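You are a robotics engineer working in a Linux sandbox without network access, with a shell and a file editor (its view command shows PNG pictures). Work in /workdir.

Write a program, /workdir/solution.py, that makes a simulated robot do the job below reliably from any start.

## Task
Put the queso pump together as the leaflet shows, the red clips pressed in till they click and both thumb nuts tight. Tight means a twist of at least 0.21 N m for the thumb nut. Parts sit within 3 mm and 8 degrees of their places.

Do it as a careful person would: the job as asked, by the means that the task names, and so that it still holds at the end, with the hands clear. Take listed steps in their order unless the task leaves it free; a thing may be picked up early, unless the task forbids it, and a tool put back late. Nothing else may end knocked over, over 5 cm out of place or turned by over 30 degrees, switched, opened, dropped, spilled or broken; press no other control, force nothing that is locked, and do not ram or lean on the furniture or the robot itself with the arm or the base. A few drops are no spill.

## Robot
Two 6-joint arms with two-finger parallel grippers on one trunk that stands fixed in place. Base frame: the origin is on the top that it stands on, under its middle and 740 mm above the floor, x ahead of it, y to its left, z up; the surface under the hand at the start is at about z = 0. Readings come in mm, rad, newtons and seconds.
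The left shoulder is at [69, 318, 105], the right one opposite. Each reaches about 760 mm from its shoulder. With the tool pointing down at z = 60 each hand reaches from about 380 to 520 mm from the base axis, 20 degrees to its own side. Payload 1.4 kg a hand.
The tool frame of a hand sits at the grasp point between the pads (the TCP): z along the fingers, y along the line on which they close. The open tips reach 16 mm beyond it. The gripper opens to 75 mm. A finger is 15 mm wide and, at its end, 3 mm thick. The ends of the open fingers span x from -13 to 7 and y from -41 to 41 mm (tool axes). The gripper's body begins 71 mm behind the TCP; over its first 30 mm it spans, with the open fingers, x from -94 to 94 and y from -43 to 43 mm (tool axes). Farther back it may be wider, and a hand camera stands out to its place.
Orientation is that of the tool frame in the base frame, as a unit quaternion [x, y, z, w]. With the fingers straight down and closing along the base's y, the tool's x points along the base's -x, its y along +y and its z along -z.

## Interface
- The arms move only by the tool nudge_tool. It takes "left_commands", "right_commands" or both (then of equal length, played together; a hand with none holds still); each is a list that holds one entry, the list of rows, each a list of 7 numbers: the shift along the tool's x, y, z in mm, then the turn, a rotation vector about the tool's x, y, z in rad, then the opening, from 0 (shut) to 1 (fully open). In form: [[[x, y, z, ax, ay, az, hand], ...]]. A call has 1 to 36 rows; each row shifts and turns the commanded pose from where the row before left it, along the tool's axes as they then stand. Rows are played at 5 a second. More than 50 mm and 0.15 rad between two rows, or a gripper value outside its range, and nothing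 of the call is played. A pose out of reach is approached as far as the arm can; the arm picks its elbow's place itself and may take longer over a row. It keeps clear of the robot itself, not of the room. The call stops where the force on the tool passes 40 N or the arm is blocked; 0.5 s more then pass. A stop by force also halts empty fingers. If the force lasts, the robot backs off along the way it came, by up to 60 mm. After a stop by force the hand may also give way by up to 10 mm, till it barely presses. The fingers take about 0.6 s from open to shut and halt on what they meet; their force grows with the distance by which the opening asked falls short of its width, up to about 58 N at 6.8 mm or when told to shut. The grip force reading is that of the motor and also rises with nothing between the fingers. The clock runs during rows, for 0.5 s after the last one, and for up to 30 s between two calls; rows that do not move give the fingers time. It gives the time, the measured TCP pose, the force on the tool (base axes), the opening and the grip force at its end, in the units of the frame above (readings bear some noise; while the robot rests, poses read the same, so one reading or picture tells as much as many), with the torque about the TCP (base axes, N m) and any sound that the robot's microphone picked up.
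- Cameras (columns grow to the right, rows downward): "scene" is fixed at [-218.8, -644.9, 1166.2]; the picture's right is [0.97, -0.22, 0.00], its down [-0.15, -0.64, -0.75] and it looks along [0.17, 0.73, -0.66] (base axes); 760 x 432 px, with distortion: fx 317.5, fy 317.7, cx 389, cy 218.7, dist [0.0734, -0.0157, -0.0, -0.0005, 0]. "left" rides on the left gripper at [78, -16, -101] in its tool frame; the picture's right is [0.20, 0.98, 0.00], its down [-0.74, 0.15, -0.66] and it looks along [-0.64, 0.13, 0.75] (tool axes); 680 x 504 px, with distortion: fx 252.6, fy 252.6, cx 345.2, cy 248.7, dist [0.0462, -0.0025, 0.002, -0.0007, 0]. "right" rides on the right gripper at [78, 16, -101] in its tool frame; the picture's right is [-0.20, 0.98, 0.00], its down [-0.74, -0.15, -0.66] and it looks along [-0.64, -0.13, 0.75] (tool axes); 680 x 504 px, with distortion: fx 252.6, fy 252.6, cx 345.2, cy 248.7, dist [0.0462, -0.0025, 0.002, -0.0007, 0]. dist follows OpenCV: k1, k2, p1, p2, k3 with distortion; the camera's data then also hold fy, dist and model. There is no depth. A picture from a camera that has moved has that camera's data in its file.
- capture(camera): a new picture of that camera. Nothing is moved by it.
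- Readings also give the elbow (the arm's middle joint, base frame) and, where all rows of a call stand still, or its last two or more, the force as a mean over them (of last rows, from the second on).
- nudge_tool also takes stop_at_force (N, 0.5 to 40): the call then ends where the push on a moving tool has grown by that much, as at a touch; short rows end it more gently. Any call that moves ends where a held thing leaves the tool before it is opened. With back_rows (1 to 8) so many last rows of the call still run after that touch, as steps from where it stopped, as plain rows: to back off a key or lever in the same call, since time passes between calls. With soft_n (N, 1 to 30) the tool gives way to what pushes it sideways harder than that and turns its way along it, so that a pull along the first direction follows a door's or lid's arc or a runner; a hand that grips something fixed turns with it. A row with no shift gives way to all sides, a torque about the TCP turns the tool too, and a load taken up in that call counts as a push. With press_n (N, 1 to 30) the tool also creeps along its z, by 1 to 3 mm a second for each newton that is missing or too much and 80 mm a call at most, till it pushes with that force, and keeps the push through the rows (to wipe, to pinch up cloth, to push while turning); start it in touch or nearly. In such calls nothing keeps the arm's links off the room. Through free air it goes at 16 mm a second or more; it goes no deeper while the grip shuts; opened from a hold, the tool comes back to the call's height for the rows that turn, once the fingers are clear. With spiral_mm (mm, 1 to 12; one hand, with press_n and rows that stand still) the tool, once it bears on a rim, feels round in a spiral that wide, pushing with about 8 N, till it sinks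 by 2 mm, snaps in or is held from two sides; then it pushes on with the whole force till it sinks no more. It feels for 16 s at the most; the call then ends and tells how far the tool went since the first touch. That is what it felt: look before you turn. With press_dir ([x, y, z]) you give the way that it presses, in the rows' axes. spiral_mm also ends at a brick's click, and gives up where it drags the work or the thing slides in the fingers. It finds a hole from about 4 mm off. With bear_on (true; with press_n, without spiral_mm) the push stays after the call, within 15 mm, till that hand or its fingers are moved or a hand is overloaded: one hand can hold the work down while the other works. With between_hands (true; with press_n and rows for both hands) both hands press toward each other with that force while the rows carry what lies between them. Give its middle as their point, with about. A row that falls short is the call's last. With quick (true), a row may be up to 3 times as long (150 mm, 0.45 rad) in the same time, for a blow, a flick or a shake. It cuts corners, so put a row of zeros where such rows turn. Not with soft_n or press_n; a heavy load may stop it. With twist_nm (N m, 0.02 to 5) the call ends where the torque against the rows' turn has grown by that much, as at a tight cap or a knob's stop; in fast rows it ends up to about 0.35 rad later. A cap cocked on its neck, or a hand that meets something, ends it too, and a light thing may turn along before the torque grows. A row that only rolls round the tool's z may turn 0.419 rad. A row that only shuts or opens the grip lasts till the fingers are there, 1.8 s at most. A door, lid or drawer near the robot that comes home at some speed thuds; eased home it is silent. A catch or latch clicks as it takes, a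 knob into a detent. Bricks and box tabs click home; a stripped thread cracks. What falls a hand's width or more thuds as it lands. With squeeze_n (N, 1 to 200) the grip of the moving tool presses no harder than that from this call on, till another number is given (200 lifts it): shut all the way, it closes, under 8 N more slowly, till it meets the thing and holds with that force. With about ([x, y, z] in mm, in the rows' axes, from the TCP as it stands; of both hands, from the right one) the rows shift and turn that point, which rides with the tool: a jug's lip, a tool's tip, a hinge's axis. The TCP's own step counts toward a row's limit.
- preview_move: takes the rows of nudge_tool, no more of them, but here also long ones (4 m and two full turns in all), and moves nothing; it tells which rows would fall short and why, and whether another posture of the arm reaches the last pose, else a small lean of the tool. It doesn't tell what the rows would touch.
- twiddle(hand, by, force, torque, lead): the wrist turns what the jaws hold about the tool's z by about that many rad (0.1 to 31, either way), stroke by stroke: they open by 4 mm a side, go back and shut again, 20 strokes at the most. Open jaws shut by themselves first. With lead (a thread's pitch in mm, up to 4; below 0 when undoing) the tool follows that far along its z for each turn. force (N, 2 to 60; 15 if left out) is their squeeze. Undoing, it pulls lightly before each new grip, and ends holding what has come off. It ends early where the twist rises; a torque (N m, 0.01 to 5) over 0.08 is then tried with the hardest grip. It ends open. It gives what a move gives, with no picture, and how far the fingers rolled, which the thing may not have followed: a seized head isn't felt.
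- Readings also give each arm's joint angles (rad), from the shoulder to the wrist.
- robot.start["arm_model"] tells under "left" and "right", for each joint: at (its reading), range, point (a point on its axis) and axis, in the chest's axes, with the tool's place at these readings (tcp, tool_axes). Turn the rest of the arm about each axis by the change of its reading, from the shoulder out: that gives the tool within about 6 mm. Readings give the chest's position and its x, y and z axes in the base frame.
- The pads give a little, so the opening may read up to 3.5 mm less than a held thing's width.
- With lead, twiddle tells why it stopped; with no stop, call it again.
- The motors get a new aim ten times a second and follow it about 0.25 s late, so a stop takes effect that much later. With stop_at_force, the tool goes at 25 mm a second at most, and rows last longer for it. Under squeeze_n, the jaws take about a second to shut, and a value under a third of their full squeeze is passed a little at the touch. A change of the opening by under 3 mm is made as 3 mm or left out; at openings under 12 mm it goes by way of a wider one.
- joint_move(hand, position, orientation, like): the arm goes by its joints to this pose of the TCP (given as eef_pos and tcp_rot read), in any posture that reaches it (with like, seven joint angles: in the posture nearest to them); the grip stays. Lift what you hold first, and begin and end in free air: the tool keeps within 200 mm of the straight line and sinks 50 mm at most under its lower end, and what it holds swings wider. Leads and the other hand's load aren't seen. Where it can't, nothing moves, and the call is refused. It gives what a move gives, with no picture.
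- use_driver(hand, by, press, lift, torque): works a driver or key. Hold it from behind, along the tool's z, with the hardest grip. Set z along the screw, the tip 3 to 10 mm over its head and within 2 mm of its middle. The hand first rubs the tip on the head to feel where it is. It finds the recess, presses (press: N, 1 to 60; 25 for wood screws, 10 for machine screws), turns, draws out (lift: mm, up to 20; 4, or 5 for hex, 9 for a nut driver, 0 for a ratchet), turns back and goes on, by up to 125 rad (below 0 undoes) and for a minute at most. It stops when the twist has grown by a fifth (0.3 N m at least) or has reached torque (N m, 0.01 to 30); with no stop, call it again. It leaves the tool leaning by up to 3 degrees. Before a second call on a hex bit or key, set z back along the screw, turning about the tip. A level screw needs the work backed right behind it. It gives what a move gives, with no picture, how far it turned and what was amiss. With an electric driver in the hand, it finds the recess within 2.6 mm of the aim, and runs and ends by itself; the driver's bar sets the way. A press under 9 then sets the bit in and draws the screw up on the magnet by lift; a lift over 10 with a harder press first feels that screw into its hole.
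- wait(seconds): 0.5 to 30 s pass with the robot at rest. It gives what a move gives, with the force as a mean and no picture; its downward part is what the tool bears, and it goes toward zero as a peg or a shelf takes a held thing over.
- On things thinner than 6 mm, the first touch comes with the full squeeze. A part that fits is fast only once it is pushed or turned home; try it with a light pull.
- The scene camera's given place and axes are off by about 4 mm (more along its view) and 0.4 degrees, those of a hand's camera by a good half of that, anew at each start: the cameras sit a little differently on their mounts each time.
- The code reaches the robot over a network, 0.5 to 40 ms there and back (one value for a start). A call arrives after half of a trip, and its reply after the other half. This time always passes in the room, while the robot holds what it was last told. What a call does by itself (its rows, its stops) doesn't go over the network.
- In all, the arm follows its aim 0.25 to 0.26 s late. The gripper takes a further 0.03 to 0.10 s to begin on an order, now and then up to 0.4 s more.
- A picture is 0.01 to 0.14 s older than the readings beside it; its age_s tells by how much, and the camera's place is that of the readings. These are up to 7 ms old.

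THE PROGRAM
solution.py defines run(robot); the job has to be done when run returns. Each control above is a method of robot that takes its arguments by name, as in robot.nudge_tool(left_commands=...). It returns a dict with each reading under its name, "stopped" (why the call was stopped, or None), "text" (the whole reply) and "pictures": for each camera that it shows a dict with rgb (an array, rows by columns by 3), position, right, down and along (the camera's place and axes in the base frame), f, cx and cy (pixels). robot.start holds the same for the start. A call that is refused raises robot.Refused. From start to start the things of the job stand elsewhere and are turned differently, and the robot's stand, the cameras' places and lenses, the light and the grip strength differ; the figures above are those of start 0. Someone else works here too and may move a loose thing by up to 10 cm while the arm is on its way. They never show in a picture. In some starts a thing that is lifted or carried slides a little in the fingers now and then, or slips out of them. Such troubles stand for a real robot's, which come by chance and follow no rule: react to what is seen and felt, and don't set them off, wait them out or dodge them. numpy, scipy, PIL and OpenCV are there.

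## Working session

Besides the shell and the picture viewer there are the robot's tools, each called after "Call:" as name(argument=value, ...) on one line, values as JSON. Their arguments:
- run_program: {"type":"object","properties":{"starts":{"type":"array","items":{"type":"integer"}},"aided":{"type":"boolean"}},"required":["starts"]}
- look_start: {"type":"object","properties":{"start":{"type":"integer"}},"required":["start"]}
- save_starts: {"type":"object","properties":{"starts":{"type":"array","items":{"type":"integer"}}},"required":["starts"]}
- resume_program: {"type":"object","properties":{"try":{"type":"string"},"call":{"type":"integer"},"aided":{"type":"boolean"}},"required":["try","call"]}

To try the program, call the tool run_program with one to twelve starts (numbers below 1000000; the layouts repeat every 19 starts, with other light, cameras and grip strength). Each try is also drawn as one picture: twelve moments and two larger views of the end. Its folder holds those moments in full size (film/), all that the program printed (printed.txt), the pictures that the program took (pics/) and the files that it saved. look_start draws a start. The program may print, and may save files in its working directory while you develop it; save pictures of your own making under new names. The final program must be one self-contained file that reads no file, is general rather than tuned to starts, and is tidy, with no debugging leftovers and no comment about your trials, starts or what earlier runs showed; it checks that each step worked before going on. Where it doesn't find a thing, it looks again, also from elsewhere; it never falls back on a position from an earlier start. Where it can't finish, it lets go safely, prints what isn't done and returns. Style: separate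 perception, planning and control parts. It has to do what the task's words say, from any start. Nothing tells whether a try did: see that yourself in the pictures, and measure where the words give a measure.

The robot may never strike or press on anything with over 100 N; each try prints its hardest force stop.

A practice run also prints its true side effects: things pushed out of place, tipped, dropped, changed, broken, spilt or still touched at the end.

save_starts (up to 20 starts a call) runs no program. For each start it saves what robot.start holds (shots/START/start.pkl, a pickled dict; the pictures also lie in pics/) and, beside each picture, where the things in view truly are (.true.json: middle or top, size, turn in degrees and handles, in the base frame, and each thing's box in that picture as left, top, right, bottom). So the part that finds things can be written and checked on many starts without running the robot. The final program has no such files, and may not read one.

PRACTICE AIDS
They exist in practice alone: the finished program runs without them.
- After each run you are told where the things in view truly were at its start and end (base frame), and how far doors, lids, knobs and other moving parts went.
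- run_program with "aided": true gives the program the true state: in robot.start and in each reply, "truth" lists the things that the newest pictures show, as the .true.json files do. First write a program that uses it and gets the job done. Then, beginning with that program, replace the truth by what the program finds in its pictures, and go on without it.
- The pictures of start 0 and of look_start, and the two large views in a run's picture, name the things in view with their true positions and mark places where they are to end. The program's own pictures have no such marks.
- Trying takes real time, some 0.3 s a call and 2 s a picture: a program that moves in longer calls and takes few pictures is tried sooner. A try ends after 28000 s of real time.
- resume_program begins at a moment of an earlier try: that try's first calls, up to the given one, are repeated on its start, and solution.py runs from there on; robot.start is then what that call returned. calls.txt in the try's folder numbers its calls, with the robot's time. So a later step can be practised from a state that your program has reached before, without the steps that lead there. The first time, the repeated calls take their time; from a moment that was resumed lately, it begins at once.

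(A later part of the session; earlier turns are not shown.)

View /workdir/v.png

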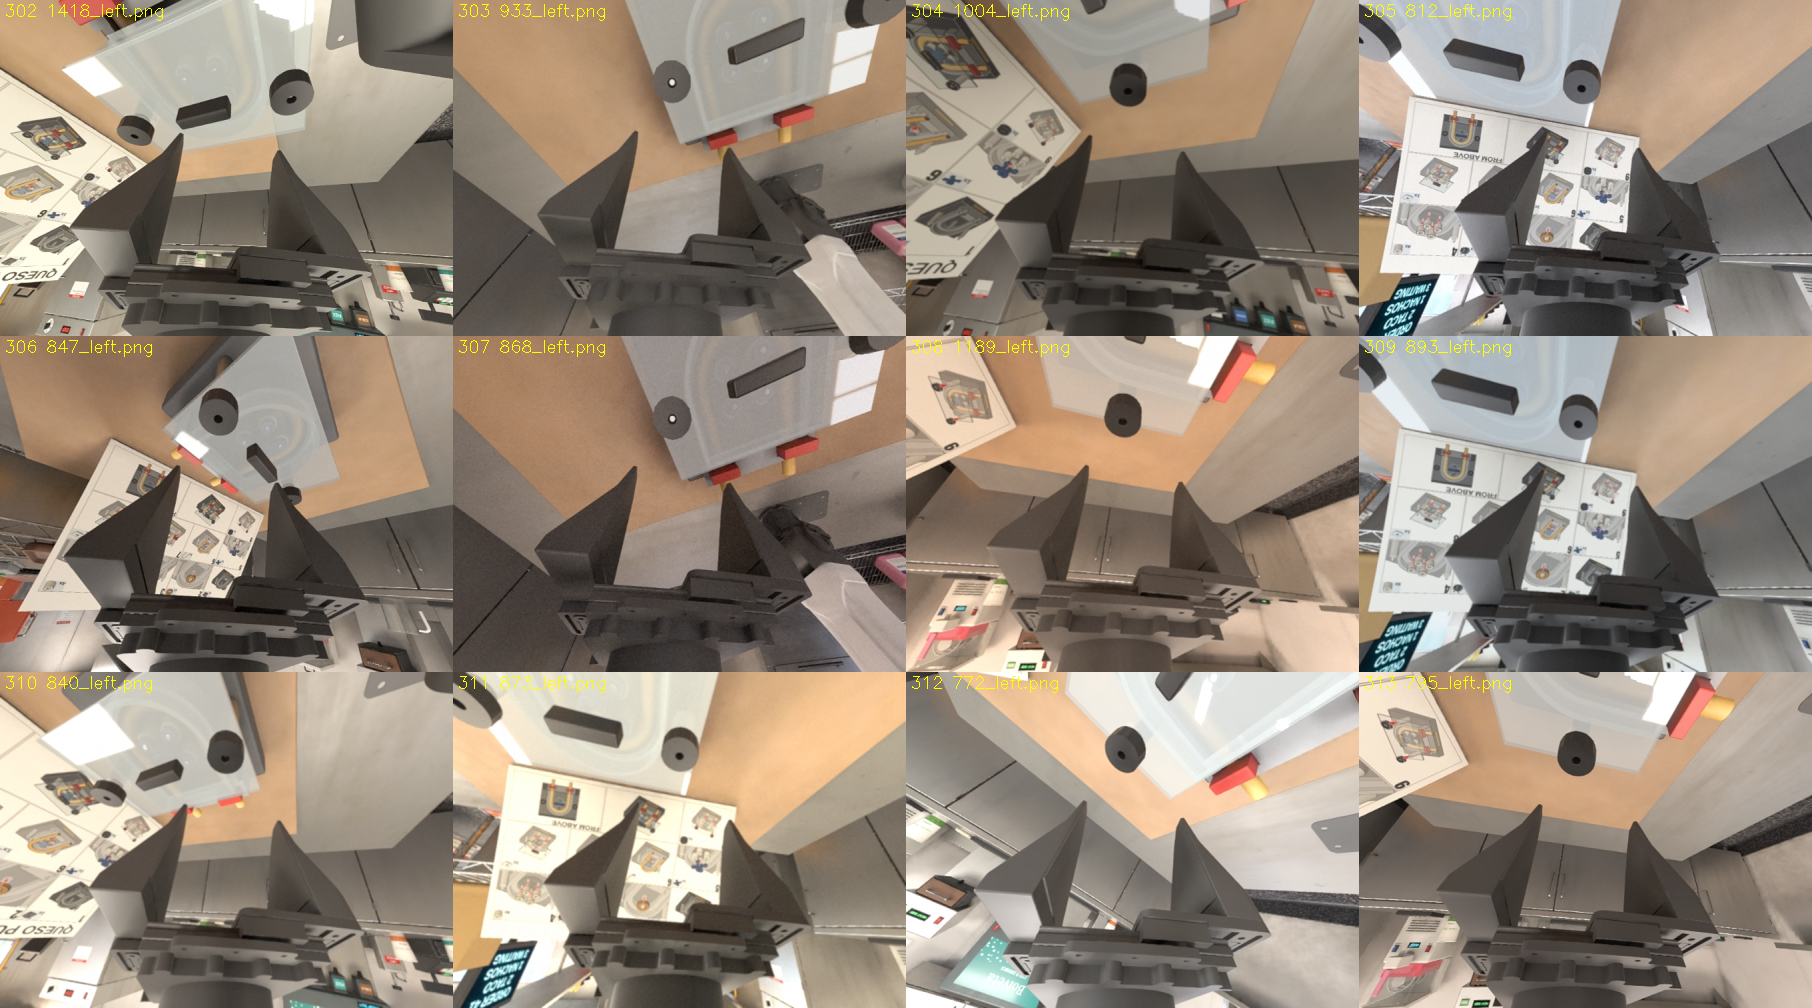

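View /workdir/runs/041_start303/film.png

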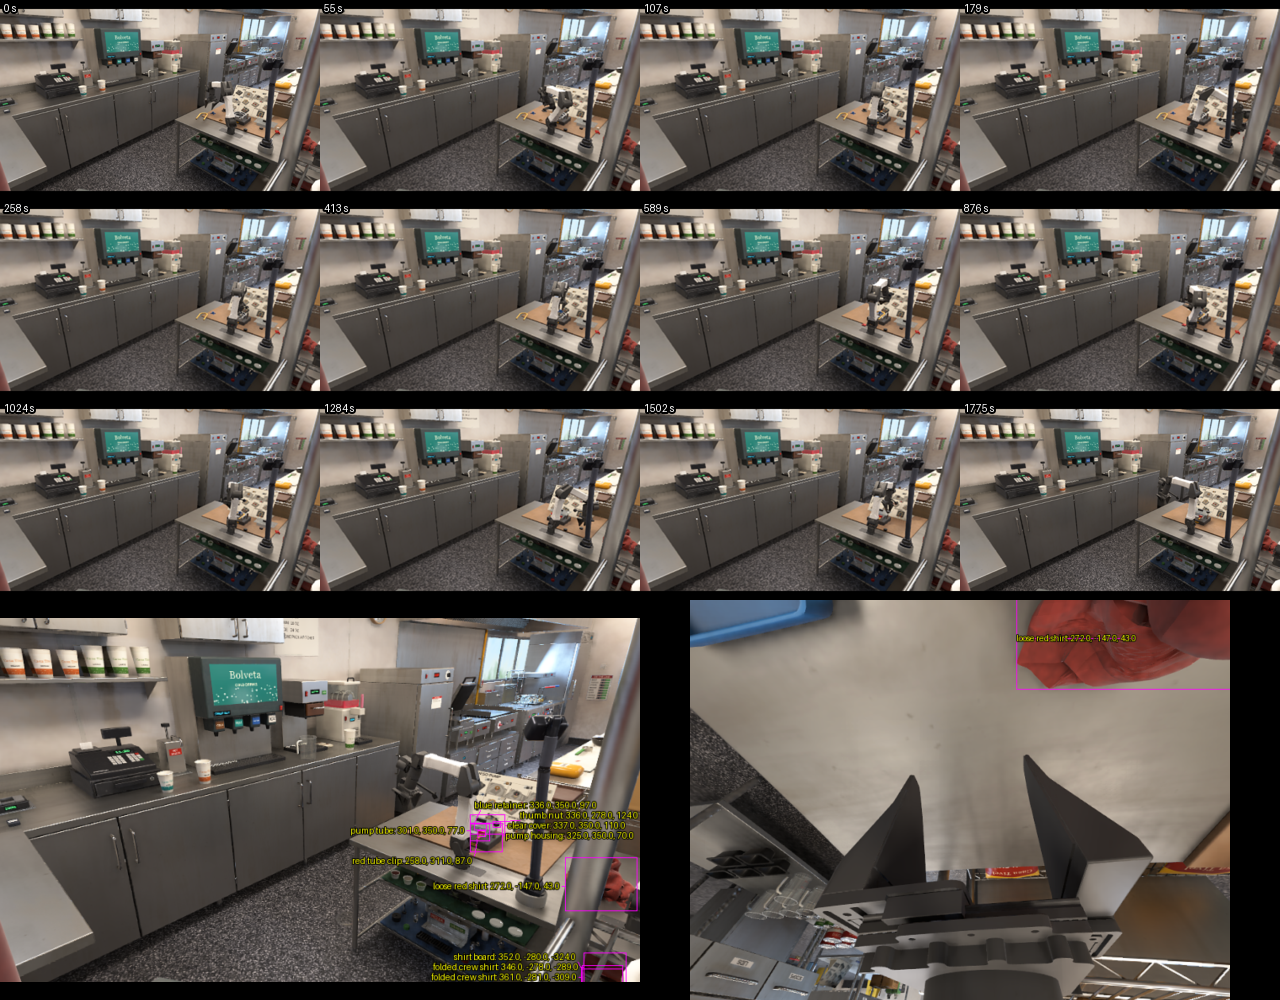

